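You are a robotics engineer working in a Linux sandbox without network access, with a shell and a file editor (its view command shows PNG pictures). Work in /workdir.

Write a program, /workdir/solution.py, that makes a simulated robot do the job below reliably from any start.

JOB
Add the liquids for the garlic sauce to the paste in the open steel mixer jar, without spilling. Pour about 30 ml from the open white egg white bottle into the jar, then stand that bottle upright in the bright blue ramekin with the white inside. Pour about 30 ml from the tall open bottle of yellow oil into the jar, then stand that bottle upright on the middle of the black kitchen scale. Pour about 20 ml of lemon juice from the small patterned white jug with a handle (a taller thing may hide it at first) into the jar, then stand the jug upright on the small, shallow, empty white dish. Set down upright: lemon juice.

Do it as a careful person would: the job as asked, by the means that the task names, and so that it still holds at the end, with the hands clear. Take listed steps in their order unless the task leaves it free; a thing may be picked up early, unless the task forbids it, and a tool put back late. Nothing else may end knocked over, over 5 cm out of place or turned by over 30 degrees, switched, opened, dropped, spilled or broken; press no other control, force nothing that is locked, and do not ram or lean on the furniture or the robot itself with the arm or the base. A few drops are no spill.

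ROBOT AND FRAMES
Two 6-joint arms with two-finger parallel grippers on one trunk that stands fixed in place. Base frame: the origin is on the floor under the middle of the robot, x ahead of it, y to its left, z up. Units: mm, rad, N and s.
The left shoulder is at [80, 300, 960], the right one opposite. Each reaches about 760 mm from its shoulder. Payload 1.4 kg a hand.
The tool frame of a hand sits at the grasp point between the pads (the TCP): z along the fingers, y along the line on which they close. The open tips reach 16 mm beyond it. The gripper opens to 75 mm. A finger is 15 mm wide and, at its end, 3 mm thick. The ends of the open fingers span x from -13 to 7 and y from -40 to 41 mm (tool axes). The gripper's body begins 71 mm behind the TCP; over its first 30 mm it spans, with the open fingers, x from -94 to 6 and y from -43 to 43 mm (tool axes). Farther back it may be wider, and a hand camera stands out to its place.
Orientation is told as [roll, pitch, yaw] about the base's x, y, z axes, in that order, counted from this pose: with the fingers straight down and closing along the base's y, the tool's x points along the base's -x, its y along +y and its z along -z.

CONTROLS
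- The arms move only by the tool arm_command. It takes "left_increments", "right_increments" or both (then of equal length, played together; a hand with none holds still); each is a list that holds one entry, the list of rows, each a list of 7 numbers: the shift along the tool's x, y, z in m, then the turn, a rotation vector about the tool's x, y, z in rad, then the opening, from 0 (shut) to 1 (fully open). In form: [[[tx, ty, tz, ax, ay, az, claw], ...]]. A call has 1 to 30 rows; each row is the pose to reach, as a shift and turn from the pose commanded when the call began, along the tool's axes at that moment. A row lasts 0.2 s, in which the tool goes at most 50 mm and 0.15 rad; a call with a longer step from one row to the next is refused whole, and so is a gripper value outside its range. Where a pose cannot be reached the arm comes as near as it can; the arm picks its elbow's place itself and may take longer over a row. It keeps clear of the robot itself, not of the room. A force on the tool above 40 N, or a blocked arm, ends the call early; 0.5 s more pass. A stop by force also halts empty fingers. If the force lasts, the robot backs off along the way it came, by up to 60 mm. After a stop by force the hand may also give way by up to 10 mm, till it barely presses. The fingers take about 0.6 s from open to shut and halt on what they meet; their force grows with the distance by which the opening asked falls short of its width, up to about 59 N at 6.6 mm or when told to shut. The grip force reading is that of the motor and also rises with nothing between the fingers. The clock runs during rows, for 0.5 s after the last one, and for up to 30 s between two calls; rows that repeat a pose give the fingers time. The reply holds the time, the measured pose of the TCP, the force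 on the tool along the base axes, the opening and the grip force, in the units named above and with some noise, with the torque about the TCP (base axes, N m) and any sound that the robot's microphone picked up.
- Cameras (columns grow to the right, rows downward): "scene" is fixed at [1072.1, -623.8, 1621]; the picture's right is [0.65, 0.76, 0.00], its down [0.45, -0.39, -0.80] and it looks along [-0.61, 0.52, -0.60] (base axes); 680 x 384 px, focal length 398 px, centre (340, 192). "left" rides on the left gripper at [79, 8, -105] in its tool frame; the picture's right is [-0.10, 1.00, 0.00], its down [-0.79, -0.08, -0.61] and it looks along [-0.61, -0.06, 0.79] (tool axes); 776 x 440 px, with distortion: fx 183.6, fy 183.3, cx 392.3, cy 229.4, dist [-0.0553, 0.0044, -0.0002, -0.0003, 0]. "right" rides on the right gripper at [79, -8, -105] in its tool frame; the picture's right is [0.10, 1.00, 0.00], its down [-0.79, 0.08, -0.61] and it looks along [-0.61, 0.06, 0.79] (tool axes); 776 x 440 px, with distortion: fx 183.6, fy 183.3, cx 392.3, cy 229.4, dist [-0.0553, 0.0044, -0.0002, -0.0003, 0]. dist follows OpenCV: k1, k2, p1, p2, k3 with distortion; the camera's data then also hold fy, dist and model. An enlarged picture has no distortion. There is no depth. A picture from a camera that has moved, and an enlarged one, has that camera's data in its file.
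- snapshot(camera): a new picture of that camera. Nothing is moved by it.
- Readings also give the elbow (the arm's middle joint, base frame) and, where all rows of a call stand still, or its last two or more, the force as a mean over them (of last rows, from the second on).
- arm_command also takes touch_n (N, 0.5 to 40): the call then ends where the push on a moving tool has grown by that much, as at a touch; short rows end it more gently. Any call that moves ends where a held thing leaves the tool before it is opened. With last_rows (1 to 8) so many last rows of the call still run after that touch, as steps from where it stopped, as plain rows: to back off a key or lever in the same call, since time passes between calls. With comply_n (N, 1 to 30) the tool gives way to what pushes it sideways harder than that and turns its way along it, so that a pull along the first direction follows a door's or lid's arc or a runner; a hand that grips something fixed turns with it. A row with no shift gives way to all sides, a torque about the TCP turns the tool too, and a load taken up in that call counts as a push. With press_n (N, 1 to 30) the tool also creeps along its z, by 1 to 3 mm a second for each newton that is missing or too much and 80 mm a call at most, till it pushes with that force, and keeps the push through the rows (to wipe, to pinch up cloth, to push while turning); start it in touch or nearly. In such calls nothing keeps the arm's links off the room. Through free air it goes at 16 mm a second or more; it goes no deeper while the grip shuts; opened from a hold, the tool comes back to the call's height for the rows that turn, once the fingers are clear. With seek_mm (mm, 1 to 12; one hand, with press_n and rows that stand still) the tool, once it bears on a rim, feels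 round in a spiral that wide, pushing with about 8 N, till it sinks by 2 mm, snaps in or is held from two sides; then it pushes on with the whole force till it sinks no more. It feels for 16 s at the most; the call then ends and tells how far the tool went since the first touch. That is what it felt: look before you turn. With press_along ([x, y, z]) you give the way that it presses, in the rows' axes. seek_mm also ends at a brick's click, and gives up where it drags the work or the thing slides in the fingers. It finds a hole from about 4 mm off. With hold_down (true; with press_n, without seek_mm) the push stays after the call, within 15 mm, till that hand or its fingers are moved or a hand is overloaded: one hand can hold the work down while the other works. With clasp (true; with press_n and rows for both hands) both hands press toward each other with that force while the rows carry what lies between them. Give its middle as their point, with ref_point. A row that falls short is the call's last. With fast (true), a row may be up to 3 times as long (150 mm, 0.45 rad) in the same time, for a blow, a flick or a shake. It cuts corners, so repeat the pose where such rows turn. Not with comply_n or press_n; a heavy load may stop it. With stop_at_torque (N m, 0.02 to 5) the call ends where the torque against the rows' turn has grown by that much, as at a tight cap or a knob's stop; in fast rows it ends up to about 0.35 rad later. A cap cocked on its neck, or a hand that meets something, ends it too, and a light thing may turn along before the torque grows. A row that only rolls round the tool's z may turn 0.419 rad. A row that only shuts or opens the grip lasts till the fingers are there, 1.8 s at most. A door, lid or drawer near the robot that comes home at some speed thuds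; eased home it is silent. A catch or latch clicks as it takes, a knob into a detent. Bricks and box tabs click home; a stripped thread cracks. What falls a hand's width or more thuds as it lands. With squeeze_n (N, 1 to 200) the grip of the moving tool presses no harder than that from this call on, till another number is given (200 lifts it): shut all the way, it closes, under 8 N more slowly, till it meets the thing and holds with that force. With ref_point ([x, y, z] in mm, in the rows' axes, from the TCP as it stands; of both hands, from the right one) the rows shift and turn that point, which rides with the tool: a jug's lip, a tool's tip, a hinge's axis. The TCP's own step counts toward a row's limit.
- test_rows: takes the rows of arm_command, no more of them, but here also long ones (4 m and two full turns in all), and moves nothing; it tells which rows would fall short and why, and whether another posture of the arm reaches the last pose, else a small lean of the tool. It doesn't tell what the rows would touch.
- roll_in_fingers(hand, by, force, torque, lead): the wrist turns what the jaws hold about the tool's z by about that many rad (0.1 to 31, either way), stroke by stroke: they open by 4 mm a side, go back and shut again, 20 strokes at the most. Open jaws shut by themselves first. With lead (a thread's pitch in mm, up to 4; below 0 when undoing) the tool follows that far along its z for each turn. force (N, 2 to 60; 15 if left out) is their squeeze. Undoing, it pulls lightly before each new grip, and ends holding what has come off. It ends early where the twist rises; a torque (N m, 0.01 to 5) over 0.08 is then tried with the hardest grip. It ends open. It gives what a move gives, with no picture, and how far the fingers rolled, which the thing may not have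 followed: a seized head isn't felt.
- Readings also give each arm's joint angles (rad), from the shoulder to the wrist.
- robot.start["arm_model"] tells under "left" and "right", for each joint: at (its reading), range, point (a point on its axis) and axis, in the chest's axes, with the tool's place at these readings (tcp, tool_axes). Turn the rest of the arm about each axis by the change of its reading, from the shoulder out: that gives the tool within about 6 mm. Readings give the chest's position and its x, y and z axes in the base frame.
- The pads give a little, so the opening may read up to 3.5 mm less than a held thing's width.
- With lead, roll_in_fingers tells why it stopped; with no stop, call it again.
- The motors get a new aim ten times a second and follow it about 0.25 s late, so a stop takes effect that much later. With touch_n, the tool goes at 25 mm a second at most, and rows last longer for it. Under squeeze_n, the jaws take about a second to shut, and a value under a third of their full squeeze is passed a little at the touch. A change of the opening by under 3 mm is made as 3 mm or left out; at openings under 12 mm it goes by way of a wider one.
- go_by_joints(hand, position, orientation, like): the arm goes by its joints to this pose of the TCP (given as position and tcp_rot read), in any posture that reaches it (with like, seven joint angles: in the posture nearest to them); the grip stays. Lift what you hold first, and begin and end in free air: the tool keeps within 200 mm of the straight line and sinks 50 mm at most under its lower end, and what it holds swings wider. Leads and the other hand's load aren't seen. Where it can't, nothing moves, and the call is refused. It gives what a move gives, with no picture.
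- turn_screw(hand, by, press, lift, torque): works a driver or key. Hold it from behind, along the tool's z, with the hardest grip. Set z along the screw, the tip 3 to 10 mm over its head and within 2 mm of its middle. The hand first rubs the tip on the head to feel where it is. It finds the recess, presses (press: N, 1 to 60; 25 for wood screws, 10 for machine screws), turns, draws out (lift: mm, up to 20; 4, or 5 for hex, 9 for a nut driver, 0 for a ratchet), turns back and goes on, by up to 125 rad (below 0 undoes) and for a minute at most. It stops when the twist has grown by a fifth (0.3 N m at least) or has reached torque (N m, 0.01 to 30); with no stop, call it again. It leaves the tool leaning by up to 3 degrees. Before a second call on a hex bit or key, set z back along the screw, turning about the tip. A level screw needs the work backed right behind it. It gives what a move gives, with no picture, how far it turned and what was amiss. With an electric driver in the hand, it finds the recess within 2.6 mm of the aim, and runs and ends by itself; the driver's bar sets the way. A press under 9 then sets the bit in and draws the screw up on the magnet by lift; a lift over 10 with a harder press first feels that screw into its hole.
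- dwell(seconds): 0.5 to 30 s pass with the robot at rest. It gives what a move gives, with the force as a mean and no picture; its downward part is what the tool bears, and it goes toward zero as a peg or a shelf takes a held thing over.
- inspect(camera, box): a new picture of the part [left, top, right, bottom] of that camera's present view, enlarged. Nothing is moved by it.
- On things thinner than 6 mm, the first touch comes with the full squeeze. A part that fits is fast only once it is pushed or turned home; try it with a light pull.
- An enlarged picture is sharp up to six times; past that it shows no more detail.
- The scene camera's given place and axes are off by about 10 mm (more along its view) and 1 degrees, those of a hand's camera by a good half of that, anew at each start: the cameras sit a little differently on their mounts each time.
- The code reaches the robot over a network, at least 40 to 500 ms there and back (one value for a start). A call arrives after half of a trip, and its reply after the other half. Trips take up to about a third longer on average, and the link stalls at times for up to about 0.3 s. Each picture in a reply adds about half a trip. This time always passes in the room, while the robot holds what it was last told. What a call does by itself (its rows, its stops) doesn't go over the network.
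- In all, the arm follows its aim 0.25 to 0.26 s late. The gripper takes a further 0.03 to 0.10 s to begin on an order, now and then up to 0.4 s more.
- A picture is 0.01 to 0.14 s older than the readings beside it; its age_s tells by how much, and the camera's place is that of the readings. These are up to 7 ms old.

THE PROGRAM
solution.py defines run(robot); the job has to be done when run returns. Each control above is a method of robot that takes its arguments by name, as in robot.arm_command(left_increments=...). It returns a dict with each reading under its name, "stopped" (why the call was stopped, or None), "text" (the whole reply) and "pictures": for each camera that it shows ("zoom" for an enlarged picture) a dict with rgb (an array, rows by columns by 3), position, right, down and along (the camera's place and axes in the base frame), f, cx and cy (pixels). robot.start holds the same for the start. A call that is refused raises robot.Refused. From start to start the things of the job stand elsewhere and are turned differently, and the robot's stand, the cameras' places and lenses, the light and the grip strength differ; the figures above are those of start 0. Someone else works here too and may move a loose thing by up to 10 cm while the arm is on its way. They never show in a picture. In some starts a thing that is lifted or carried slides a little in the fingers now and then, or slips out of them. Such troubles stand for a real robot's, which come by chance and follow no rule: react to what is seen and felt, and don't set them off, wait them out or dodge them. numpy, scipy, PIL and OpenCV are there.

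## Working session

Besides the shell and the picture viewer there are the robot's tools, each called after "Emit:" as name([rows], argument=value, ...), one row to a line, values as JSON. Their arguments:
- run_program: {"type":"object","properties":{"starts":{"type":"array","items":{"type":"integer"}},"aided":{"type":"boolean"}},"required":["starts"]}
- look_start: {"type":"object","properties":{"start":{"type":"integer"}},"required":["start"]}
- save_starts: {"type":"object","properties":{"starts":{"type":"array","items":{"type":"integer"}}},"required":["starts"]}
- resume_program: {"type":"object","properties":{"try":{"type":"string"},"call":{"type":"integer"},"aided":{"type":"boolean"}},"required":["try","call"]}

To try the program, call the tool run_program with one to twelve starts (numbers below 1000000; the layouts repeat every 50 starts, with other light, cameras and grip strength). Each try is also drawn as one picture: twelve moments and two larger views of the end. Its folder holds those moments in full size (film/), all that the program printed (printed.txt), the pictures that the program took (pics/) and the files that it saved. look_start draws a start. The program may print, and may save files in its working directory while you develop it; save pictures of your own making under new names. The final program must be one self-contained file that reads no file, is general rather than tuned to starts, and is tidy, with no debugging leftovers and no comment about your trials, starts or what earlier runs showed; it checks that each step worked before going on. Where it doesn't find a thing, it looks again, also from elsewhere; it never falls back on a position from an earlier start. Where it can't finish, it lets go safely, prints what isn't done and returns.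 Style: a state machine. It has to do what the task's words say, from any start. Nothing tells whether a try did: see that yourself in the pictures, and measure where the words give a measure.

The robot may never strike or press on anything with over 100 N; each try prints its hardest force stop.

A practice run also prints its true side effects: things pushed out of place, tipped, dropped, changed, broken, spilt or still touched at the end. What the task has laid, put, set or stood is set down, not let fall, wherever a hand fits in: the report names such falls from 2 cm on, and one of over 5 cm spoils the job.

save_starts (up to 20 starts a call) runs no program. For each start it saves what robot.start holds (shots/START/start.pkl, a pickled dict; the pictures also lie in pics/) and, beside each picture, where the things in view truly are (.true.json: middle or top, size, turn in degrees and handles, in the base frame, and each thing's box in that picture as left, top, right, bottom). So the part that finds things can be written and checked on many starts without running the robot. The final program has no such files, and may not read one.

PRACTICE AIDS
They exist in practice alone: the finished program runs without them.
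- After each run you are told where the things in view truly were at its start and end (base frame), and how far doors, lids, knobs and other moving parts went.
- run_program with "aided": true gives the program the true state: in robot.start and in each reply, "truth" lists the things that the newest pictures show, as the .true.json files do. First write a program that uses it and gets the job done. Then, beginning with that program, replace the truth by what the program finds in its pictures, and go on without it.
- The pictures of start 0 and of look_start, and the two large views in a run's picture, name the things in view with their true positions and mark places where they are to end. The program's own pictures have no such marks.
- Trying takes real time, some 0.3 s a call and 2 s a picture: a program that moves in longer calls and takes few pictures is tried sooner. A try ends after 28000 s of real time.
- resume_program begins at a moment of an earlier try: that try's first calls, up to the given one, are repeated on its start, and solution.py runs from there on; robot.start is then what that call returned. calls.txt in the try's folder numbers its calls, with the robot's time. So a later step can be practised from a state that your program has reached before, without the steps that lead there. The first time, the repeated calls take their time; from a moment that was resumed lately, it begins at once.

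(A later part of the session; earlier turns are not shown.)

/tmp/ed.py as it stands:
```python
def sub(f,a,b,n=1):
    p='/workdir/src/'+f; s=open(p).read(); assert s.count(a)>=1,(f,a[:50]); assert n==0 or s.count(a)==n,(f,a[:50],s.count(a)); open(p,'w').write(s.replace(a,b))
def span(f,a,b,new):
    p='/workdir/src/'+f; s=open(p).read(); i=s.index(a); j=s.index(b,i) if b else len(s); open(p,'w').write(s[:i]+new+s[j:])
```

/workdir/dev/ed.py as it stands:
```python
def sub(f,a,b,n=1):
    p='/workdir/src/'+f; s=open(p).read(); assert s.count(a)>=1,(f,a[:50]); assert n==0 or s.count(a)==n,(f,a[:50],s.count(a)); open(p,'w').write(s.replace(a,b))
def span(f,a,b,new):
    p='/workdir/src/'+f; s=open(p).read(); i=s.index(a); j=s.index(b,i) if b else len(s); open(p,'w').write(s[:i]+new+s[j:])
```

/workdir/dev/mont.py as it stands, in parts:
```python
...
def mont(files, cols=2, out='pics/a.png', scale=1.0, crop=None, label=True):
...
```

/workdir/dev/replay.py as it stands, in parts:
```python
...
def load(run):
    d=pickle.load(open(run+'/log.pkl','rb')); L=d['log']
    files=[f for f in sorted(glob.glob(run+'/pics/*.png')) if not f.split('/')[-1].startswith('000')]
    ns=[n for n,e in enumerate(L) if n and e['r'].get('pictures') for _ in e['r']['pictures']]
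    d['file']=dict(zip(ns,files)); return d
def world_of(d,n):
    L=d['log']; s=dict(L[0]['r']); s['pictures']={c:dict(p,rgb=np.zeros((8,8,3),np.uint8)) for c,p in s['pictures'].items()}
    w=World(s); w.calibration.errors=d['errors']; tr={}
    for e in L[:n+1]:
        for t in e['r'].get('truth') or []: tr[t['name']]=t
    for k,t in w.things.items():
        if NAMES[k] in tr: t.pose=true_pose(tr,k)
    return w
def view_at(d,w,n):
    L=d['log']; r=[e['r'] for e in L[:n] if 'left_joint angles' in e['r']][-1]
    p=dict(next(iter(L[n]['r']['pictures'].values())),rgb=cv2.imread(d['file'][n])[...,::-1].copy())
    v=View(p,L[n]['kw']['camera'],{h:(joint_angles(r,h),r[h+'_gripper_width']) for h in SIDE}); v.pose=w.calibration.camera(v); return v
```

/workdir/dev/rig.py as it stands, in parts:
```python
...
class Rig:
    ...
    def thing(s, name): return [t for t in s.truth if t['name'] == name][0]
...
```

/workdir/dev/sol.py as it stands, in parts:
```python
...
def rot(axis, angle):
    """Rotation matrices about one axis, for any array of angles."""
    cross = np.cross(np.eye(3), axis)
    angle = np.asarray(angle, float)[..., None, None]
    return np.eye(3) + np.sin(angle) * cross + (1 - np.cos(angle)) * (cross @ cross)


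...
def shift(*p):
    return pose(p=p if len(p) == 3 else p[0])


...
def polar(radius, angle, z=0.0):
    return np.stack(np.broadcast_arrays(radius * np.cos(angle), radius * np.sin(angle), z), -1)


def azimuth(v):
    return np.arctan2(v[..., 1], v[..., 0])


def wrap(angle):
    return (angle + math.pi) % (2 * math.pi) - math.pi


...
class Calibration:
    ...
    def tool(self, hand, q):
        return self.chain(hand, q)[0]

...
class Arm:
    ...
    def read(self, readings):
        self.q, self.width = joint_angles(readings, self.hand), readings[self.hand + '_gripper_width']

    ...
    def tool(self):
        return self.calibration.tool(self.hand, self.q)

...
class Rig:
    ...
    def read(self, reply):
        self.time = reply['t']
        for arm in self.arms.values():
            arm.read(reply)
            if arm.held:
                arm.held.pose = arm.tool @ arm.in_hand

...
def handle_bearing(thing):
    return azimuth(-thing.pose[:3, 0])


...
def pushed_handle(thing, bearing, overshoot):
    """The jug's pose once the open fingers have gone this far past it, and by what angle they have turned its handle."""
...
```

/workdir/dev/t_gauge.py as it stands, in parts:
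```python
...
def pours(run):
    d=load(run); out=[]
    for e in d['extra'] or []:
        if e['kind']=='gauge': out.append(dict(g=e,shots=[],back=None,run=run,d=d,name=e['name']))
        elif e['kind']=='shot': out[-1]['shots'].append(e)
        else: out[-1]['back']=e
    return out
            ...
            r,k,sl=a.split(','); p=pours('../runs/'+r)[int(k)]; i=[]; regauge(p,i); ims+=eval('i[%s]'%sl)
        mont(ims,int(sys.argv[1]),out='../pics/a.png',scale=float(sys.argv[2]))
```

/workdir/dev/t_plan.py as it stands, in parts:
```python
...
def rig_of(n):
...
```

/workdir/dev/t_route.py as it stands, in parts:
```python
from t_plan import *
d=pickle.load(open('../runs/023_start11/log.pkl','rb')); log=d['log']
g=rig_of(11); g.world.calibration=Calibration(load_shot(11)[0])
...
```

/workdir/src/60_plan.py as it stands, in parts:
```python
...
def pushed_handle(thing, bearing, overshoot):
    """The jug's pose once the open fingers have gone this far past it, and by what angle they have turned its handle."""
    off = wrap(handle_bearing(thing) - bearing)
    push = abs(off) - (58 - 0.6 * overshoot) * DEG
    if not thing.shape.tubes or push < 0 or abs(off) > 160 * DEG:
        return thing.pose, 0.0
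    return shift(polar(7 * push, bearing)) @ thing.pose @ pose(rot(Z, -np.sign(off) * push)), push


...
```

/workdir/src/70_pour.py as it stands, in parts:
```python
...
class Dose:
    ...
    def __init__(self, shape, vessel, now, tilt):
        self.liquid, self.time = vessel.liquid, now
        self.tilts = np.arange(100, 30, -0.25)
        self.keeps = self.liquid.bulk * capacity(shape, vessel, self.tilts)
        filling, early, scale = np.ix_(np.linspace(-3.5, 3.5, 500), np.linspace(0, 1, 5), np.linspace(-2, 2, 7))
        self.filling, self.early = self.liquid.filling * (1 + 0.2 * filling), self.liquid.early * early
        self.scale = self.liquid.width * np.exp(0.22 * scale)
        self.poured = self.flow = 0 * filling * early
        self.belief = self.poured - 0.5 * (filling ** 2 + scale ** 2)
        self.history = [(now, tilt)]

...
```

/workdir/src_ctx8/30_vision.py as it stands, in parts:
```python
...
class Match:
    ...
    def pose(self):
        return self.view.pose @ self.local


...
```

```bash
cd /workdir; awk '$1>=228 && $1<=350 || /:/' runs/025_start61/notes.txt | awk '{$1=$1};1' | cut -c1-130 | awk '!/flow 0.00 model 0.0/'; cat dev/mont.py | head -30
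```

```text
vs truth: shift [ 6.5 -1. ] egg[-1. 2.3] oil[ 0.6 -0.5] jug[-0. 0.2]1d jar[0.5 0. ]0d ramekin[0.8 2. ] dish[ 0. -0.5] scale[-0.6 -
231 stays jug 0.29 [0.72 0.29 0.53] [0.42 0.41 1.00]
231 stays jar 1.05 [0.61 0.66 0.52 0.57] [0.90 0.80 1.00 0.82]
231 stays dish 1.74 [0.83 0.81 0.54 0.67] [1.00 1.00 1.00 1.00]
231 grip -9.43 right 2.15 65 23
233 sight jug 0.59 1.00 [-1.1 -0.7 1.9 0.1 -0.2 0.3]
235 sight jug 0.52 1.00 [ 1.1 0.7 1. -0.1 -0.1 -1.2]
236 STATE reach_in 231.20
237 sight jug 0.46 1.00 [-1.5 -1.7 0.3 0.3 -0. -0. ]
239 sight jug 0.44 1.00 [ 3.1 -2.2 1.8 0.1 0.1 4.4]
241 sight jug 0.31 0.95 [-9.2 7.2 0.3 -0.1 0.1 1.9]
244 stays jug -0.02 [0.31] [0.95]
244 find jug 0.09 [0.41]
reach in: the jug is not where it was
244 STATE recover 236.60
251 stays jar 1.07 [0.61 0.64 0.53 0.57] [0.90 0.80 1.00 0.79]
251 stays dish 1.34 [0.82 0.81 0.60] [1.00 1.00 1.00]
251 STATE choose 240.70
251 STATE search 240.70
258 find jug 0.16 [0.67]
262 find jug 0.16 [0.67]
266 find jug 0.87 [0.67 0.59 0.68]
266 STATE choose 268.10
266 STATE approach 268.10
271 stays jug 0.33 [0.65 0.27 0.51] [0.32 0.30 1.00]
271 stays jar 1.08 [0.61 0.65 0.55 0.58] [0.90 0.80 1.00 0.82]
271 stays dish 1.74 [0.82 0.81 0.54 0.69] [1.00 1.00 1.00 1.00]
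271 grip -1.88 right 2.79 65 23
273 sight jug 0.61 1.00 [-0.8 2. 2.1 -0.1 -0.3 1.2]
275 sight jug 0.58 1.00 [ 1.1 -0.4 0. -0.4 -0.1 0.7]
276 STATE reach_in 277.60
277 sight jug 0.49 1.00 [-5.4 -1. 2.8 -0. -0.2 9.3]
279 sight jug 0.47 1.00 [ 0.6 -1.2 -1. -0. -0.1 -0.7]
281 sight jug 0.47 1.00 [-3.3 0.5 2.2 -0.3 -0.4 2.1]
282 STATE close 284.40
283 closed 50.00
284 sight jug 0.51 0.87 [-0.4 -1.4 -0.4 -0.4 -0.3 1. ]
284 first 0.51 0.83 [ 2.1 0. 1.8 -0.8 2.6 -0.1]
284 STATE lift 286.10
286 held 0.40 0.57 0.86 [ 1. 0.7 -1.2 2.2 -6.6 0. ] 1.80 50.00
286 SLID [-2.1 0.1 64.2]
286 STATE choose 288.50
286 STATE carry_to_jar 288.50
291 stays jar 0.98 [0.60 0.63 0.51 0.74] [0.90 0.80 1.00 0.46]
291 stays dish 1.26 [0.82 0.81 0.53] [1.00 1.00 1.00]
291 pour -16.93 -80.90 44 14 aside -85.00
293 sight jar 0.51 1.00 [-4.4 -2. 0.8 -0.3 0. 2.6]
295 sight jar 0.47 0.80 [ 0.6 2.3 -0.7 -0.1 0.3 1.2]
298 held 0.61 0.61 0.87 [-0.6 0.1 -0.3 -0.3 0.4 -0. ] 1.18 50.00
298 sight jar 0.53 0.61 [-1.4 -0.3 2.4 0.3 0.4 -2.2]
298 STATE tip_over 299.00
300 held 0.59 0.61 0.89 [-1.4 -0.3 -0.6 -1.1 1.6 -0. ] 1.02 50.00
302 watch 0.56 0.62 [ 3.4 1.5 -4.4 -0.4 -0.7 3.2]
303 STATE pour 303.40
pour: the stream would be hidden
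305 STATE recover 305.40
305 STATE tip_back 305.40
308 poured 0.16
tip back: only about 0 ml have run from the lemon juice jug
308 STATE recover 311.30
309 held 0.61 0.61 0.89 [-0.9 0.1 -0.3 -0.6 0.8 -0. ] 1.85 50.00
309 STATE choose 311.30
309 STATE carry_to_jar 311.30
315 stays jar 0.96 [0.60 0.64 0.53 0.51] [0.90 0.80 1.00 0.58]
315 stays dish 1.05 [0.74 0.72 0.50] [0.92 0.93 1.00]
315 pour -17.21 -80.72 44 14 aside -85.00
318 held 0.60 0.61 0.87 [-0.8 0. -0.3 -0.6 0.6 -0. ] 1.41 49.90
318 sight jar 0.52 0.58 [ 0.3 -0.7 -1.2 0.1 0.2 -0.2]
318 STATE tip_over 319.10
320 held 0.59 0.62 0.89 [-1.3 -0.2 -0.6 -1.1 1.8 -0. ] 1.02 49.90
322 watch 0.55 0.83 [ 6.5 -0.1 -3.9 -0.6 -0.7 2.9]
323 STATE pour 323.20
335 t 334.30 cmd 68.00 tilt 67.54 flow 0.76 model 1.76 poured 1.22 fill 55.08 rows 29
337 t 335.30 cmd 68.54 tilt 68.08 flow 0.65 model 1.68 poured 2.90 fill 55.29 rows 28
339 t 336.30 cmd 69.53 tilt 69.14 flow None model 1.94 poured 4.38 fill 55.29 rows 22
341 t 337.20 cmd 70.30 tilt 70.11 flow None model 2.12 poured 5.98 fill 55.29 rows 17
343 t 338.20 cmd 70.91 tilt 70.70 flow None model 1.99 poured 7.95 fill 55.29 rows 14
345 t 339.20 cmd 71.92 tilt 71.32 flow None model 1.88 poured 9.71 fill 55.29 rows 14
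347 t 340.60 cmd 73.15 tilt 73.08 flow None model 2.43 poured 12.26 fill 55.29 rows 7
349 t 341.50 cmd 73.81 tilt 73.64 flow None model 2.15 poured 14.07 fill 55.29 rows 7
import sys, glob, numpy as np, cv2
def mont(files, cols=2, out='pics/a.png', scale=1.0, crop=None, label=True):
    ims=[cv2.imread(f) if isinstance(f,str) else f for f in files]
    if crop: ims=[i[crop[1]:crop[3],crop[0]:crop[2]] for i in ims]
    if scale!=1: ims=[cv2.resize(i,None,fx=scale,fy=scale,interpolation=cv2.INTER_AREA if scale<1 else cv2.INTER_CUBIC) for i in ims]
    H=max(i.shape[0] for i in ims); W=max(i.shape[1] for i in ims)
    rows=(len(ims)+cols-1)//cols
    M=np.zeros((rows*H,cols*W,3),np.uint8)
    for k,i in enumerate(ims):
        y,x=k//cols*H,k%cols*W
        M[y:y+i.shape[0],x:x+i.shape[1]]=i
        if label and isinstance(files[k],str): cv2.putText(M,files[k].split('/')[-1][:-4][:9],(x+2,y+12),0,0.4,(0,255,255),1)
    cv2.imwrite(out,M)
if __name__=='__main__':
    run=sorted(glob.glob(f'runs/{sys.argv[1]}*'))[-1]
    ids=[]
    for a in sys.argv[2].split(','):
        if '-' in a:
            p=a.split('-'); ids+=range(int(p[0]),int(p[1])+1,int(p[2]) if len(p)>2 else 1)
        else: ids.append(int(a))
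    files=[f for i in ids for f in sorted(glob.glob(f'{run}/pics/{i:03d}_*.png'))]
    mont(files,int(sys.argv[3]) if len(sys.argv)>3 else 2,scale=float(sys.argv[4]) if len(sys.argv)>4 else 1,crop=eval(sys.argv[5]) if len(sys.argv)>5 else None)
```

```bash
cd /workdir; python3 - <<'E'
import pickle,numpy as np
L=pickle.load(open('runs/025_start153/log.pkl','rb'))['log']
for n in 127,129,130,131,359,361,362,363:
    e=L[n]; r=e['r']; print(n,e['name'],r.get('t'),r.get('right_position'),r.get('right_gripper_width'),r.get('right_finger_force'),r.get('right_ft_force'),[k for k in r if 'sound' in k or 'heard' in k], [(np.round(t['centre']),t.get('tilt')) for t in r.get('truth') or [] if 'jug' in t['name']])
E
python3 dev/mont.py 025_start61 237,239,241,279,281,284 3 0.8 "(180,100,600,440)"
```

```text
127 arm_command 133.2 [494.7, -352.6, 985.6] 51.3 50.5 [1.3, 0.6, -0.3] [] [(array([ 513., -362.,  958.]), 0)]
129 arm_command 135.9 [497.5, -353.5, 1044.4] 0.0 25.9 [-0.4, 0.0, -0.5] [] [(array([ 510., -362.,  958.]), 0)]
130 go_by_joints 136.6 [497.5, -353.3, 1044.4] 0.0 26.5 [0.2, 0.4, 0.2] [] [(array([ 510., -362.,  958.]), 0)]
131 arm_command 138.4 [497.5, -352.9, 1044.2] 74.7 0.1 [-0.4, -1.2, 0.4] [] [(array([ 510., -362.,  958.]), 0)]
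359 arm_command 339.9 [501.2, -344.8, 990.3] 48.5 49.9 [-2.3, 1.3, 0.5] [] [(array([ 516., -353.,  958.]), 0)]
361 arm_command 342.9 [505.4, -344.8, 1051.9] 0.0 38.4 [-0.4, 0.1, 0.7] [] [(array([ 514., -345.,  958.]), 0)]
362 go_by_joints 343.6 [505.5, -344.6, 1052.0] 0.0 39.0 [0.0, 0.1, -0.6] [] [(array([ 514., -345.,  958.]), 0)]
363 arm_command 345.6 [505.5, -344.4, 1052.0] 74.9 0.2 [0.4, 1.0, -0.3] [] [(array([ 514., -345.,  958.]), 0)]
```

View /workdir/pics/a.png

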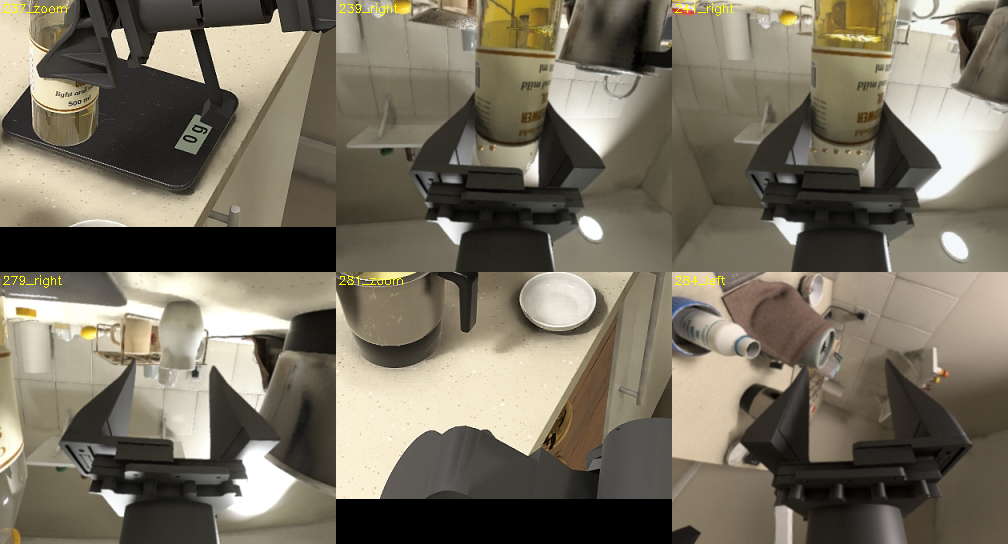

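```bash
cd /workdir/dev; cat replay.py; cat > calls.py <<'E'
from replay import *
import sys
d=load('../runs/'+sys.argv[1]); ims=[]
crop=eval(sys.argv[5]) if len(sys.argv)>5 else None
for n in eval('['+sys.argv[2]+']'):
    f=d['file'][n]; im=cv2.imread(f)
    if crop and im.shape[1]==776 and 'zoom' not in f: im=im[crop[1]:crop[3],crop[0]:crop[2]]
    if 'zoom' not in f and 'scene' not in f: im=im[::-1,::-1].copy()
    cv2.putText(im,str(n),(3,16),0,0.6,(0,255,255),2); ims.append(im)
mont(ims,int(sys.argv[3]),out='../pics/a.png',scale=float(sys.argv[4]))
E
python3 calls.py 025_start61 237,239,241,277,279,281 3 1.3 "(260,40,520,300)"
```

```text
"""Rebuild views of a logged run."""
from util import *
def load(run):
    d=pickle.load(open(run+'/log.pkl','rb')); L=d['log']
    files=[f for f in sorted(glob.glob(run+'/pics/*.png')) if not f.split('/')[-1].startswith('000')]
    ns=[n for n,e in enumerate(L) if n and e['r'].get('pictures') for _ in e['r']['pictures']]
    d['file']=dict(zip(ns,files)); return d
def world_of(d,n):
    L=d['log']; s=dict(L[0]['r']); s['pictures']={c:dict(p,rgb=np.zeros((8,8,3),np.uint8)) for c,p in s['pictures'].items()}
    w=World(s); w.calibration.errors=d['errors']; tr={}
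    for e in L[:n+1]:
        for t in e['r'].get('truth') or []: tr[t['name']]=t
    for k,t in w.things.items():
        if NAMES[k] in tr: t.pose=true_pose(tr,k)
    return w
def view_at(d,w,n):
    L=d['log']; r=[e['r'] for e in L[:n] if 'left_joint angles' in e['r']][-1]
    p=dict(next(iter(L[n]['r']['pictures'].values())),rgb=cv2.imread(d['file'][n])[...,::-1].copy())
    v=View(p,L[n]['kw']['camera'],{h:(joint_angles(r,h),r[h+'_gripper_width']) for h in SIDE}); v.pose=w.calibration.camera(v); return v
```

View /workdir/pics/a.png

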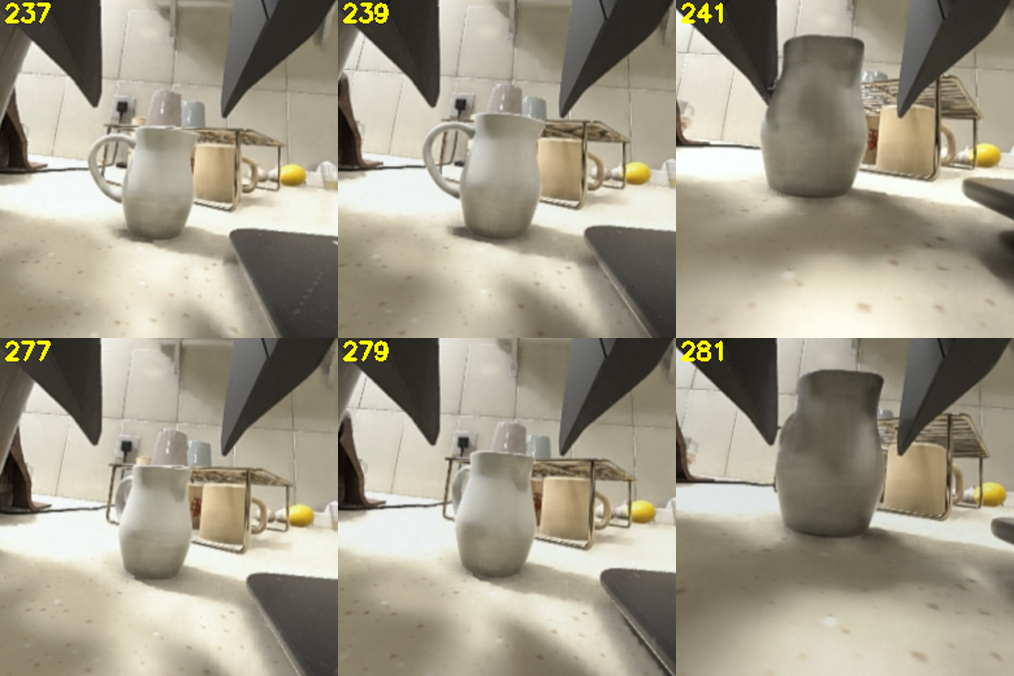

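```bash
cd /workdir/dev; cat > t_push.py <<'E'
from replay import *
import sys,re
for run in sorted(glob.glob('../runs/02[1-9]*')):
    if not os.path.exists(run+'/log.pkl'): continue
    N=open(run+'/notes.txt').read().split('\n'); d=None
    for i,l in enumerate(N):
        if 'STATE reach_in' in l and len(N)>i+3 and all('sight jug' in N[i+k] for k in(1,2,3)):
            d=d or load(run); n0,n1=int(N[i+2].split()[0]),int(N[i+3].split()[0])
            w0,w1=world_of(d,n0),world_of(d,n1); v=view_at(d,w1,n1); T=w1.calibration.tool(v.camera,v.postures[v.camera][0]); b=azimuth(T[:3,2])
            A,B=w0.things['jug'],w1.things['jug']; pred,push=pushed_handle(A,b,26); R=rot(Z,-b)
            print(run[8:],n1,f'off {wrap(handle_bearing(A)-b)/DEG:.0f} -> {wrap(handle_bearing(B)-b)/DEG:.0f} push {push/DEG:.0f} moved',R@(B.pose[:3,3]-A.pose[:3,3]),'pred',R@(pred[:3,3]-A.pose[:3,3]),N[i+3][14:60])
E
sed -i 's/^from util import \*/from util import *\nimport os/' replay.py; python3 t_push.py; grep -n "NEARBY\|IN_FINGERS\|TURNING" ../src/35_search.py ../src/30_vision.py
```

```text
021_start10 235 off 110 -> 53 push 68 moved [ 5.47 11.95  0.  ] pred [8.32 0.   0.  ] 0.26 0.91 [-2.8  6.4  0.5 -0.1 -0.   5.6]
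021_start10 261 off 51 -> 51 push 8 moved [0. 0. 0.] pred [ 1.02 -0.    0.  ] 0.50 0.88 [-1.4  4.5  1.4 -0.7 -0.3 -1.8]
021_start28 230 off 82 -> 43 push 39 moved [4.69 7.97 0.  ] pred [ 4.79 -0.    0.  ] 0.46 0.92 [-5.9  4.6  2.6 -0.1 -0.   0.7]
021_start28 264 off 42 -> 42 push 0 moved [0. 0. 0.] pred [0. 0. 0.] 0.47 1.00 [-0.5  0.7  1.6 -0.1  0.1  1.8]
021_start28 295 off 42 -> 42 push 0 moved [0. 0. 0.] pred [0. 0. 0.] 0.47 1.00 [-0.8  2.1  2.3 -0.   0.3  0.4]
022_start3 76 off -91 -> -37 push 49 moved [  7.47 -12.01   0.  ] pred [ 5.94 -0.    0.  ] 0.45 0.91 [  1.2 -10.    2.1   0.1  -0.1  -3.5
022_start3 124 off -37 -> -37 push 0 moved [0. 0. 0.] pred [0. 0. 0.] 0.56 0.75 [-1.6  0.3 -0.8  0.3  0.2  1.4]
022_start3 232 off -38 -> -38 push 0 moved [0. 0. 0.] pred [0. 0. 0.] 0.65 0.75 [-2.  -1.2 -0.8  0.3  0.3  0.7]
022_start3 318 off -38 -> -38 push 0 moved [0. 0. 0.] pred [0. 0. 0.] 0.59 0.73 [-1.4 -1.6  0.1  0.3  0.2  0.4]
022_start6 82 off 52 -> 43 push 9 moved [1.   2.36 0.  ] pred [1.13 0.   0.  ] 0.52 1.00 [-3.  -3.8  2.2 -0.5  0.   0.2]
022_start6 134 off -12 -> -12 push 0 moved [0. 0. 0.] pred [0. 0. 0.] 0.64 0.85 [ 0.6  2.9 -0.2  0.2 -0.3  0.1]
022_start6 220 off -12 -> -12 push 0 moved [0. 0. 0.] pred [0. 0. 0.] 0.55 0.86 [-1.9  0.2  0.  -0.1 -0.2 -6.7]
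022_start6 320 off -11 -> -11 push 0 moved [0. 0. 0.] pred [0. 0. 0.] 0.59 0.67 [-2.1 -0.7  0.1 -0.  -0.1 -5. ]
023_start11 79 off 97 -> 49 push 55 moved [5.58 9.96 0.  ] pred [ 6.66 -0.    0.  ] 0.46 0.92 [-5.  10.5 -0.1  0.  -0.6  5.2]
023_start11 108 off 46 -> 43 push 4 moved [0.49 1.51 0.  ] pred [0.47 0.   0.  ] 0.54 0.96 [-1.4  4.3  2.3 -0.3 -0.3  0.8]
023_start11 159 off 44 -> 44 push 1 moved [0. 0. 0.] pred [ 0.16 -0.    0.  ] 0.53 0.82 [-1.6 -1.1  1.9 -0.4 -0.1  0. ]
023_start11 204 off -16 -> -16 push 0 moved [0. 0. 0.] pred [0. 0. 0.] 0.51 0.84 [ 2.4  3.9  0.6 -0.2 -0.2 -2.2]
023_start5 265 off -87 -> -43 push 44 moved [ 7.27 -9.49  0.  ] pred [5.39 0.   0.  ] 0.44 0.95 [-2.2 -7.6  0.8 -0.3 -0.4 -0.4]
023_start5 295 off -55 -> -46 push 13 moved [ 1.1  -2.71  0.  ] pred [1.57 0.   0.  ] 0.44 0.99 [-3.5 -0.1  1.1  0.  -0.  -4.5]
023_start5 324 off -47 -> -45 push 5 moved [ 0.62 -0.45  0.  ] pred [ 0.57 -0.    0.  ] 0.51 1.00 [-3.1  1.   1.9  0.  -0.2 -0.6]
023_start53 108 off -91 -> -38 push 49 moved [ 7.73 -9.81  0.  ] pred [ 5.94 -0.    0.  ] 0.46 0.94 [ 2.4 -6.9  5.9 -0.  -0.   0.4]
023_start53 154 off -41 -> -41 push 0 moved [0. 0. 0.] pred [0. 0. 0.] 0.61 0.82 [ 1.  -0.6 -0.6  0.3  0.1  1. ]
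023_start53 274 off -40 -> -40 push 0 moved [0. 0. 0.] pred [0. 0. 0.] 0.56 0.82 [ 1.5 -0.4 -0.3  0.3  0.1  0.2]
023_start53 406 off -42 -> -42 push 0 moved [0. 0. 0.] pred [0. 0. 0.] 0.58 0.79 [-1.3  0.7 -0.7  0.1  0.3  0.7]
025_start153 77 off -91 -> -43 push 49 moved [ 8.48 -9.85  0.  ] pred [ 5.98 -0.    0.  ] 0.44 0.95 [-0.6 -8.4  1.3 -0.4 -0.2 -1.1]
025_start153 125 off -43 -> -40 push 1 moved [ 1.47 -0.34  0.  ] pred [0.06 0.   0.  ] 0.59 0.76 [-1.4 -2.5  0.5  0.4  0.4  1.8]
025_start153 151 off -38 -> -38 push 0 moved [0. 0. 0.] pred [0. 0. 0.] 0.60 0.77 [-1.7 -1.1 -0.1  0.3  0.3  0.7]
025_start153 253 off -44 -> -43 push 2 moved [-0.18 -0.19  0.  ] pred [ 0.2 -0.   0. ] 0.55 0.78 [-0.7 -0.7 -0.8  0.1  0.3 -0.9]
025_start153 358 off -36 -> -36 push 0 moved [0. 0. 0.] pred [0. 0. 0.] 0.59 0.69 [ 0.3 -2.3 -0.1  0.2  0.3  1.1]
025_start153 383 off -32 -> -32 push 0 moved [0. 0. 0.] pred [0. 0. 0.] 0.58 0.76 [-1.2 -2.1 -0.2  0.2  0.   0. ]
025_start61 241 off 96 -> 44 push 54 moved [ 6.96 11.54  0.  ] pred [6.6 0.  0. ] 0.31 0.95 [-9.2  7.2  0.3 -0.1  0.1  1.9]
025_start61 281 off 47 -> 45 push 5 moved [-0.38  0.36  0.  ] pred [0.61 0.   0.  ] 0.47 1.00 [-3.3  0.5  2.2 -0.3 -0.4  2.1]
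025_start8 239 off 79 -> 47 push 37 moved [5.99 7.63 0.  ] pred [ 4.5 -0.   0. ] 0.48 0.92 [-1.8  8.3  1.5  0.3 -0.5  4.4]
../src/35_search.py:11:NEARBY = np.array([6, 6, 2.5, 0.4 * DEG, 0.4 * DEG, 0])
../src/35_search.py:12:IN_FINGERS = np.array([5, 5, 5, 3 * DEG, 3 * DEG, 0])
../src/35_search.py:13:TURNING = np.array([0, 0, 0, 0, 0, 5 * DEG])
```

```bash
cd /workdir/dev; cat > /tmp/e1.py <<'E'
import sys; sys.path.insert(0,'/workdir/dev')
from ed import *
sub('60_plan.py',"    return shift(polar(7 * push, bearing)) @ thing.pose","    return shift(rot(Z, bearing) @ [8 * push, 12 * push * np.sign(off), 0]) @ thing.pose")
sub('70_pour.py',"np.linspace(-3.5, 3.5, 500)","np.linspace(-5, 4, 600)")
sub('70_pour.py',"self.poured - 0.5 * (filling ** 2 + scale ** 2)","self.poured - 5 * np.log1p(filling ** 2 / 9) - 0.5 * scale ** 2")
E
python3 /tmp/e1.py; python3 build.py; python3 calls.py 025_start61 302,305,322,335,343,349 3 0.65
```

```text
(no output)
```

View /workdir/pics/a.png

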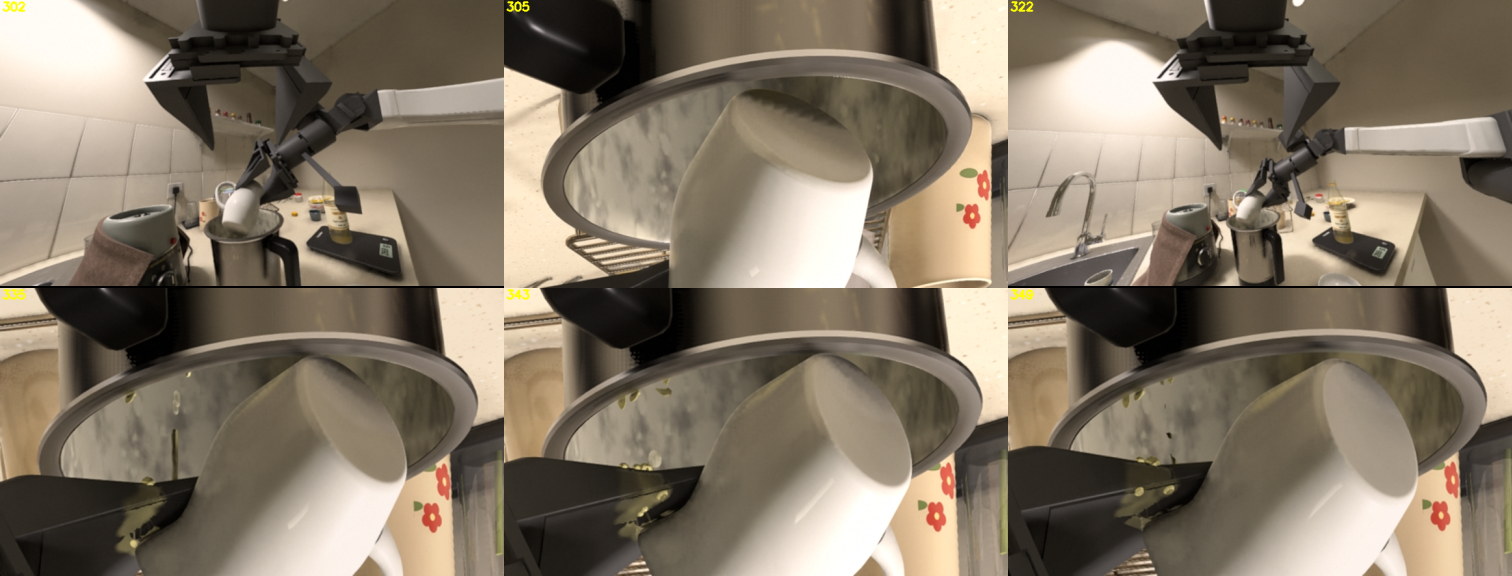

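```bash
cd /workdir/dev; (python3 t_plan.py 'range(0,15)' > /tmp/a.txt & python3 t_plan.py 'range(15,30)' > /tmp/b.txt; wait); cat /tmp/a.txt /tmp/b.txt | awk -F'|' '{split($1,a," "); print a[1],$3}' > /tmp/c.txt; python3 - <<'E'
import sys; sys.path.insert(0,'/workdir/dev')
from t_plan import *
L=open('/tmp/c.txt').read().split('\n')
for n in range(30):
    T=rig_of(n).world.things
    print(L[n], '' if T['jug'].pose is None else f"| jug {T['jug'].pose[:2,3].round()} h{handle_bearing(T['jug'])/DEG:.0f} jar {T['jar'].pose[:2,3].round()}")
E
```

```text
0  jug sw-10 d28 r20 a85 n44 g33 s0 pm-9 lm35 w24/-20/18/300/r35 | jug [ 730. -210.] h-90 jar [670. -20.]
1  jug sw-10 d28 r25 a53 n26 g20 s8 pm9 lm34 w40/-30/26/300/r32 | jug [ 594. -198.] h-84 jar [520. -20.]
2  jug sw-10 d23 r22 a61 n26 g20 s5 pm5 lm32 w32/-10/26/360/r35 | jug [ 630. -210.] h-90 jar [570. -20.]
3  jug sw-10 d28 r27 a61 n26 g20 s5 pm5 lm35 w32/-10/26/360/r35 | jug [ 638. -213.] h-88 jar [543.  11.]
4  jug sw-25 d35 r24 a85 n0 g45 s1 pm1 lm35 w40/-30/18/300/r35 | jug [ 630. -210.] h-90 jar [570. -20.]
5  jug sw-15 d23 r24 a53 n36 g20 s8 pm8 lm32 w28/0/26/360/r35 | jug [ 646. -186.] h-91 jar [540. -12.]
6  jug sw-20 d28 r25 a-77 n15 g45 s1 pm1 lm35 w48/10/26/360/r32 | jug [ 647. -256.] h81 jar [570. -20.]
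7  jug sw-5 d23 r24 a-69 n26 g45 s2 pm2 lm32 w40/10/26/420/r35 | jug [ 654. -196.] h87 jar [570. -20.]
8  jug sw-5 d23 r24 a-69 n26 g45 s2 pm2 lm32 w40/10/26/420/r35 | jug [ 624. -200.] h84 jar [570. -20.]
9  jug sw-35 d28 r29 a53 n15 g20 s8 pm11 lm35 w40/0/26/360/r35 | jug [ 645. -190.] h-97 jar [475.  20.]
10  jug sw-30 d23 r15 a-85 n26 g45 s1 pm-3 lm32 w36/0/18/360/r35 | jug [ 739. -299.] h81 jar [646.  -4.]
11  jug sw-5 d23 r23 a-85 n36 g45 s1 pm-5 lm32 w32/0/18/360/r35 | jug [ 718. -216.] h99 jar [670. -20.]
12  jug sw-5 d28 r22 a85 n44 g33 s0 pm-9 lm35 w24/-20/18/300/r35 | jug [ 720. -212.] h15 jar [670. -20.]
13  jug sw-5 d28 r25 a85 n0 g45 s0 pm0 lm35 w40/-30/18/300/r35 | jug [ 730. -210.] h-90 jar [591.  -1.]
14  jug sw-25 d23 r24 a61 n26 g20 s5 pm5 lm32 w32/-10/26/360/r35 | jug [ 630. -210.] h-90 jar [570. -20.]
15  jug sw-5 d28 r24 a61 n36 g20 s5 pm3 lm35 w28/-20/26/360/r35 | jug [ 641. -187.] h-83 jar [570. -20.]
16  jug sw-35 d23 r19 a85 n15 g33 s1 pm-3 lm32 w40/-30/18/300/r35 | jug [ 730. -210.] h-90 jar [635.  19.]
17  jug sw-10 d23 r23 a-77 n15 g45 s1 pm0 lm32 w48/10/26/360/r32 | jug [ 608. -160.] h114 jar [570.  30.]
18  jug sw-45 d35 r24 a53 n26 g20 s7 pm9 lm35 w40/-30/26/300/r35 | jug [ 630. -210.] h-90 jar [479.  10.]
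19  jug sw-10 d23 r24 a61 n15 g20 s5 pm7 lm32 w40/-20/26/300/r35 | jug [ 617. -143.] h-14 jar [496.  76.]
20  jug sw-10 d23 r24 a-85 n36 g45 s1 pm-5 lm32 w32/0/18/360/r35 | jug [ 737. -228.] h83 jar [670. -20.]
21  jug sw0 d23 r24 a-45 n26 g45 s11 pm12 lm32 w40/-40/18/300/r35 | jug [ 654. -239.] h-178 jar [463. -32.]
22  jug sw-20 d28 r29 a85 n15 g33 s0 pm-3 lm35 w48/-30/26/300/r35 | jug [644. -96.] h164 jar [570.  80.]
23  jug sw-45 d23 r23 a61 n26 g20 s5 pm5 lm32 w32/-10/26/360/r35 | jug [ 638. -258.] h-82 jar [570. -20.]
24  jug sw-25 d28 r22 a77 n0 g45 s1 pm1 lm35 w56/-10/26/360/r35 | jug [ 654. -270.] h-95 jar [570. -70.]
25  jug sw-40 d20 r16 a85 n15 g45 s1 pm-0 lm26 w40/-30/18/300/r35 | jug [ 730. -210.] h-90 jar [644.   2.]
26  jug sw-25 d28 r25 a-77 n15 g45 s1 pm1 lm35 w48/10/26/360/r35 | jug [ 639. -199.] h92 jar [551.  28.]
27  jug sw0 d23 r22 a-85 n36 g45 s1 pm-5 lm32 w32/0/18/360/r35 | jug [ 719. -197.] h83 jar [670. -20.]
28  jug sw0 d23 r9 a-85 n36 g45 s1 pm-5 lm32 w32/0/18/360/r35 | jug [ 728. -216.] h89 jar [670. -20.]
29  jug sw-40 d23 r24 a61 n26 g20 s5 pm5 lm32 w32/-10/26/360/r35 | jug [ 644. -282.] h-83 jar [570. -20.]
```

```bash
cd /workdir/dev; cat > t_tilt.py <<'E'
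from t_gauge import *
for r in sorted(glob.glob('../runs/'+sys.argv[1]+'*')):
    if not os.path.exists(r+'/log.pkl'): continue
    for k,p in enumerate(pours(r)):
        L=p['d']['log']; out=[]
        for e in p['shots'][-6::2]:
            t=[t for t in L[e['n']]['r'].get('truth') or [] if t['name']==NAMES[p['name']]]
            if t: out.append(f"{e['tilt']:.1f}/{t[0]['tilt']}")
        print(r[8:],k,p['name'],*out)
E
python3 t_tilt.py 025; python3 - <<'E'
import pickle
L=pickle.load(open('/workdir/runs/025_start61/log.pkl','rb'))['log']
for n in 284,286,291,298: print(n,[(t['centre'],t['tilt'],t['yaw']) for t in L[n]['r'].get('truth') or [] if 'jug' in t['name']])
E
```

```text
025_start150 0 egg 80.9/81 81.6/82 81.7/82
025_start150 1 egg 83.9/84 84.8/85 85.5/86
025_start150 2 egg 89.1/89 89.9/90 90.7/90
025_start153 0 jug 73.0/73 74.9/75 76.0/76
025_start153 1 jug 80.2/80 82.4/82 84.4/84
025_start153 2 jug 77.8/78 82.3/82 85.4/85
025_start153 3 jug 82.1/82 84.8/85 85.7/86
025_start61 0 egg 81.6/82 81.6/82 81.6/82
025_start61 1 oil 83.7/85 83.7/85 83.7/85
025_start61 2 jug
025_start61 3 jug 70.7/69 73.1/71 74.3/73
025_start8 0 egg 76.4/77 76.9/77 76.9/77
025_start8 1 oil 86.9/87 86.9/87 86.9/87
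025_start8 2 jug 67.4/67 69.5/69 71.2/70
284 [([733.0, -193.0, 940.0], 0, 48.0)]
286 [([720.0, -195.0, 972.0], 0, 48.0)]
291 [([720.0, -195.0, 972.0], 0, 48.0)]
298 [([527.0, -63.0, 1082.0], 6, 51.0)]
```

```bash
cd /workdir; grep -B1 SLID runs/*/notes.txt | cut -c1-150; grep -h " held " runs/02[3-5]*/notes.txt | awk '$4>$3+0.08' | cut -c1-90; grep -h seated runs/025*/notes.txt | tr '\n' ';'; grep -h " down " runs/025*/notes.txt | cut -c1-60| tr '\n' ';'
```

```text
runs/022_start100/notes.txt- 51 held [0.55 0.55 0.26 0.22] 0.88 [ 5.6 -0.1 -1.9  0.  -2.6 -0. ] 1.79 53.70
runs/022_start100/notes.txt: 51 SLID [2.2 0.3 0.7] [ 0.  -5.6 -0.1]
--
runs/022_start100/notes.txt-103 held [0.61 0.37 0.23 0.20] 0.97 [ 3.5  3.2 -1.2  3.3 -3.   0. ] 0.66 53.70
runs/022_start100/notes.txt:103 SLID [ 0.8 -0.2  0.3] [ 3.1 -3.3  1.7]
--
runs/022_start100/notes.txt-158 held [0.62 0.36 0.28 0.23] 0.98 [-4.7 -4.9  1.9 -6.2  5.3 -0. ] 0.10 53.70
runs/022_start100/notes.txt:158 SLID [-0.2 -0.4 -0.6] [-6.3  4.2 -2. ]
--
runs/022_start2/notes.txt-354 held [0.59 0.59 0.36 0.27] 0.69 [ 0.8  0.3 -6.4  0.2 -0.1  0. ] 1.76 59.20
runs/022_start2/notes.txt:354 SLID [ 5.1 -0.2  2.3] [-0.2 -2.4  0.7]
--
runs/022_start3/notes.txt- 83 held [0.49 0.48 0.20 0.10] 0.82 [-0.8  0.2 -1.2  1.  -3.3 -0. ] 1.91 48.30
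runs/022_start3/notes.txt: 83 SLID [ 3.6 -1.1 -3.9] [-0.3 -4.3  0.6]
--
runs/022_start6/notes.txt- 58 held [0.39 0.26 0.37 0.29] 0.62 [-4.8 -0.9  3.9 -1.3  4.6  0. ] 2.06 59.40
runs/022_start6/notes.txt: 58 SLID [-0.8 -2.   0.6] [-1.7  1.5  2.2]
--
runs/022_start6/notes.txt-151 held [0.36 0.00 0.00 0.00] 0.27 [ 3.  -5.6 -3.6  4.9  1.7  0. ] 1.58 48.30
runs/022_start6/notes.txt:151 SLID [  2.6 -10.4  -0.9] [-1.2 -0.9  2.7]
--
runs/022_start6/notes.txt-153 held [0.51 0.24 0.17 0.17] 0.97 [-6.6  0.7 -4.5 -0.3 -2.9  0.1] 1.71 48.30
runs/022_start6/notes.txt:153 SLID [-2.5 10.4  1.8] [ 2.9  1.7 -2.4]
--
runs/022_start6/notes.txt-184 held [0.38 0.40 0.46 0.49] 0.43 [-13.9   3.4 -25.7   1.8  -1.9  -0. ] 2.06 48.30
runs/022_start6/notes.txt:184 SLID [22.9 14.3  7.1] [ 0.8 -0.2 -1.6]
--
runs/022_start6/notes.txt-238 held [0.52 0.52 0.24 0.14] 1.00 [-0.4  0.3 -1.   4.3 -0.8  0. ] 2.08 48.30
runs/022_start6/notes.txt:238 SLID [ 1.6 -0.8 -2.2] [ 1.9 -1.6  2.1]
--
runs/022_start6/notes.txt-339 held [0.52 0.52 0.43 0.15] 1.00 [ 0.7 -2.4 -4.   5.   0.1  0. ] 2.83 48.30
runs/022_start6/notes.txt:339 SLID [ 6.  -0.8 -1.1] [ 1.3 -2.4  2.9]
--
runs/022_start6/notes.txt-366 held [0.34 0.35 0.51 0.67] 0.49 [  1.    0.  -54.1  -9.1   2.   -0.1] 1.15 48.30
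runs/022_start6/notes.txt:366 SLID [41.1  1.9 38.4] [ 1.1 10.2 -2.1]
--
runs/023_start101/notes.txt- 54 held 0.36 0.60 0.94 [ 6.4 -0.1 -0.7 -0.2 -4.7  0. ] 2.01 53.60
runs/023_start101/notes.txt: 54 SLID [ 0.4  0.2 80.8]
--
runs/023_start101/notes.txt-100 held 0.37 0.63 0.97 [ 6.6  0.8 -3.3  3.2 -5.8 -0. ] 1.13 53.60
runs/023_start101/notes.txt:100 SLID [-0.8 -2.8 83.3]
--
runs/023_start101/notes.txt-177 held 0.36 0.60 0.97 [ 3.2  0.4 -2.7  0.1 -3.9  0. ] 1.77 53.60
runs/023_start101/notes.txt:177 SLID [-0.2 -0.2 86.1]
--
runs/023_start101/notes.txt-311 held 0.41 0.60 0.97 [ 1.   0.8 -3.8  0.6 -1.  -0. ] 1.74 53.60
runs/023_start101/notes.txt:311 SLID [-0.3 -2.4 84. ]
--
runs/023_start101/notes.txt-445 held 0.28 0.69 0.99 [ 3.7  4.1 -5.7  2.9 -2.7 -0. ] 1.58 53.60
runs/023_start101/notes.txt:445 SLID [-0.5 -2.3 85.9]
--
runs/023_start5/notes.txt-409 held 0.37 0.52 0.92 [-1.4 -1.2 -1.8  2.2 -2.6 -0. ] 4.36 48.80
runs/023_start5/notes.txt:409 SLID [-1.7 -3.  70.2]
--
runs/023_start53/notes.txt- 40 held 0.27 0.56 0.76 [ -9.3  -0.7 -45.5   1.    2.9  -0. ] 0.95 60.50
runs/023_start53/notes.txt: 40 SLID [  4.5  -6.2 134.7]
--
runs/023_start53/notes.txt-249 held 0.33 0.47 0.91 [-6.1  1.7  0.1  1.5  1.9 -0. ] 1.73 48.10
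runs/023_start53/notes.txt:249 SLID [ 0.7  0.1 66.1]
--
runs/023_start53/notes.txt-549 held 0.36 0.49 0.92 [-4.7  1.9  2.1  2.   1.9 -0. ] 1.56 48.10
runs/023_start53/notes.txt:549 SLID [ 0.6 -0.5 65.8]
--
runs/025_start150/notes.txt- 40 held 0.51 0.64 0.88 [ 3.6  2.6  1.   1.3 -2.  -0. ] 1.91 53.60
runs/025_start150/notes.txt: 40 SLID [-1.   0.1 79.2]
--
runs/025_start153/notes.txt- 97 held 0.50 0.64 0.83 [-2.   0.3 -1.5  0.2 -0.8  0. ] 1.53 48.80
runs/025_start153/notes.txt: 97 SLID [ 4.7  4.3 66.3]
--
runs/025_start61/notes.txt-286 held 0.40 0.57 0.86 [ 1.   0.7 -1.2  2.2 -6.6  0. ] 1.80 50.00
runs/025_start61/notes.txt:286 SLID [-2.1  0.1 64.2]
 54 held 0.36 0.60 0.94 [ 6.4 -0.1 -0.7 -0.2 -4.7  0. ] 2.01 53.60
100 held 0.37 0.63 0.97 [ 6.6  0.8 -3.3  3.2 -5.8 -0. ] 1.13 53.60
177 held 0.36 0.60 0.97 [ 3.2  0.4 -2.7  0.1 -3.9  0. ] 1.77 53.60
311 held 0.41 0.60 0.97 [ 1.   0.8 -3.8  0.6 -1.  -0. ] 1.74 53.60
445 held 0.28 0.69 0.99 [ 3.7  4.1 -5.7  2.9 -2.7 -0. ] 1.58 53.60
85    STOPPED stopped in row 9 (right hand): the held thing left the tool; the commanded p
lift: stopped in row 9 (right hand): the held thing left the tool; the commanded pose is n
211 held 0.50 0.59 0.99 [ 0.7  1.9 -1.3  4.8 -2.   0. ] 0.10 48.30
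217 held 0.49 0.58 0.99 [ 0.7  1.9 -1.3  4.7 -1.9  0. ] 0.10 48.30
223 held 0.49 0.59 0.99 [ 0.7  1.9 -1.3  4.8 -2.   0. ] 0.10 48.30
229 held 0.48 0.57 0.99 [ 0.7  1.8 -1.3  4.6 -2.   0. ] 0.10 48.30
235 held 0.48 0.57 0.99 [ 0.7  2.  -1.4  4.7 -1.9  0. ] 0.10 48.30
253 held 0.50 0.59 0.99 [ 0.6  1.9 -1.3  4.8 -1.8  0. ] 0.10 48.30
265 held 0.50 0.59 0.99 [ 0.6  2.  -1.3  4.8 -1.8  0. ] 0.10 48.30
271 held 0.50 0.60 0.99 [ 0.6  2.  -1.3  4.9 -1.8  0. ] 0.10 48.30
277 held 0.50 0.59 0.99 [ 0.6  1.9 -1.4  4.8 -1.8  0. ] 0.10 48.30
283 held 0.51 0.61 0.99 [ 0.6  1.9 -1.3  4.8 -1.8  0. ] 0.10 48.30
289 held 0.52 0.62 0.99 [ 0.5  1.9 -1.3  4.8 -1.7  0. ] 0.10 48.30
270    STOPPED stopped in row 8 (right hand): the held thing left the tool; the commanded 
lift: stopped in row 8 (right hand): the held thing left the tool; the commanded pose is n
300    STOPPED stopped in row 8 (right hand): the held thing left the tool; the commanded 
lift: stopped in row 8 (right hand): the held thing left the tool; the commanded pose is n
331 held 0.40 0.49 0.91 [-1.  -0.5 -1.9  0.2 -4.6  0. ] 3.54 49.00
402 held 0.29 0.42 0.90 [ 2.   2.1 -3.4  1.  -3.3  0. ] 3.91 48.80
409 held 0.37 0.52 0.92 [-1.4 -1.2 -1.8  2.2 -2.6 -0. ] 4.36 48.80
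 40 held 0.27 0.56 0.76 [ -9.3  -0.7 -45.5   1.    2.9  -0. ] 0.95 60.50
130 held 0.44 0.54 0.92 [-2.7  0.7 -0.8  0.7 -1.8  0. ] 1.39 48.40
171 held 0.58 0.75 0.17 [  1.2  -1.1 -30.2   4.8  -0.4  -0. ] 1.60 48.80
249 held 0.33 0.47 0.91 [-6.1  1.7  0.1  1.5  1.9 -0. ] 1.73 48.10
422 held 0.47 0.75 0.21 [  2.7  -1.  -39.8   3.1  -0.8   0. ] 1.77 48.20
549 held 0.36 0.49 0.92 [-4.7  1.9  2.1  2.   1.9 -0. ] 1.56 48.10
 40 held 0.51 0.64 0.88 [ 3.6  2.6  1.   1.3 -2.  -0. ] 1.91 53.60
 97 held 0.50 0.64 0.83 [-2.   0.3 -1.5  0.2 -0.8  0. ] 1.53 48.80
129    STOPPED stopped in row 8 (right hand): the held thing left the tool; the commanded 
lift: stopped in row 8 (right hand): the held thing left the tool; the commanded pose is n
272 held 0.39 0.88 0.19 [  2.6  -0.8 -35.9   3.1  -1.4   0. ] 1.85 48.80
361    STOPPED stopped in row 9 (right hand): the held thing left the tool; the commanded 
lift: stopped in row 9 (right hand): the held thing left the tool; the commanded pose is n
286 held 0.40 0.57 0.86 [ 1.   0.7 -1.2  2.2 -6.6  0. ] 1.80 50.00
302 held 0.52 0.61 0.86 [-0.5 -0.  -1.2  1.3 -2.4 -0. ] 1.60 49.20
 61 seated [ 5.1 -1.   1.3] 1.22;169 seated [3.  0.7 0.7] 0.46;283 seated [ 3.9 -0.   0.8] 0.31;400 seated [ 7.2 -0.6  1.4] 1.27; 61 seated [-0.2  0.3  3.6] 0.61;107 seated [ 3.7 -1.1  1.9] 1.54;235 seated [-2.8 -0.5  1.7] 1.42;341 seated [2.1 7.1 1.7] 1.36;512 seated [ 4.9 -1.4  1.9] 2.32;135 seated [ 4.4 -3.5 -3.3] None;225 seated [ 4.8 -1.5  2.4] 0.65;374 seated [ 3.2 -5.7  4.8] 2.69;116 seated [-2.9  2.1 -0. ] 1.39;223 seated [ 1.2 -1.2  2. ] 1.15;314 seated [-2.  -2.2  1. ] 0.99; 58 down [-0.1  0.4  0.5 -0.  -0.4  0.1] [-0.   0.4  0.   0.;166 down [-1.6 -1.   0.2 -0.1  0.   0. ] [ 0.2  0.6  0.1 -0.;280 down [ 0.4  1.5  0.3  0.2 -0.4  0. ] [-0.2  0.3  0.1 -0.;397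 down [ 1.2  2.1  1.1 -0.1 -0.9  0.4] [-0.2  0.3 -0.1  0.; 58 down [ 0.2  0.8 -0.3  0.2 -0.4  0.2] [-0.   0.2  0.1  0.;104 down [ 0.9  1.3  1.3  0.  -0.7  0.3] [-0.1  0.4  0.1  0.;232 down [ 2.8 -0.4  6.  -0.3 -1.7 -0.1] [-0.1  0.7  0.2  0.;338 down [ 0.8 -0.3  2.4 -0.2 -0.9 -0.1] [-0.   0.5  0.   0.;509 down [ 2.8  0.4  5.5 -0.3 -1.4  0.1] [-0.1  0.6  0.4  0.;129 down [ 0.3  0.3  3.  -0.1 -0.7  0.1] [ 0.   0.5  0.1  0.;222 down [ 0.  -0.7  1.5 -0.1 -0.5  0.2] [0.2 0.4 0.1 0.  0.;371 down [ 0.1  1.1  1.3  0.1 -0.4  0.3] [-0.1  0.4  0.3 -0.;113 down [-0.7  0.2 -1.6  0.2 -0.  -0.1] [ 0.   0.3 -0.1 -0.;220 down [ 0.9 -0.7  0.9 -0.2 -0.7  0.1] [0.1 0.3 0.1 0.3 0.;311 down [ 1.8 -0.4  2.4  0.4 -0.9 -0.1] [0.2 0.4 0.1 0.4 0.;
```

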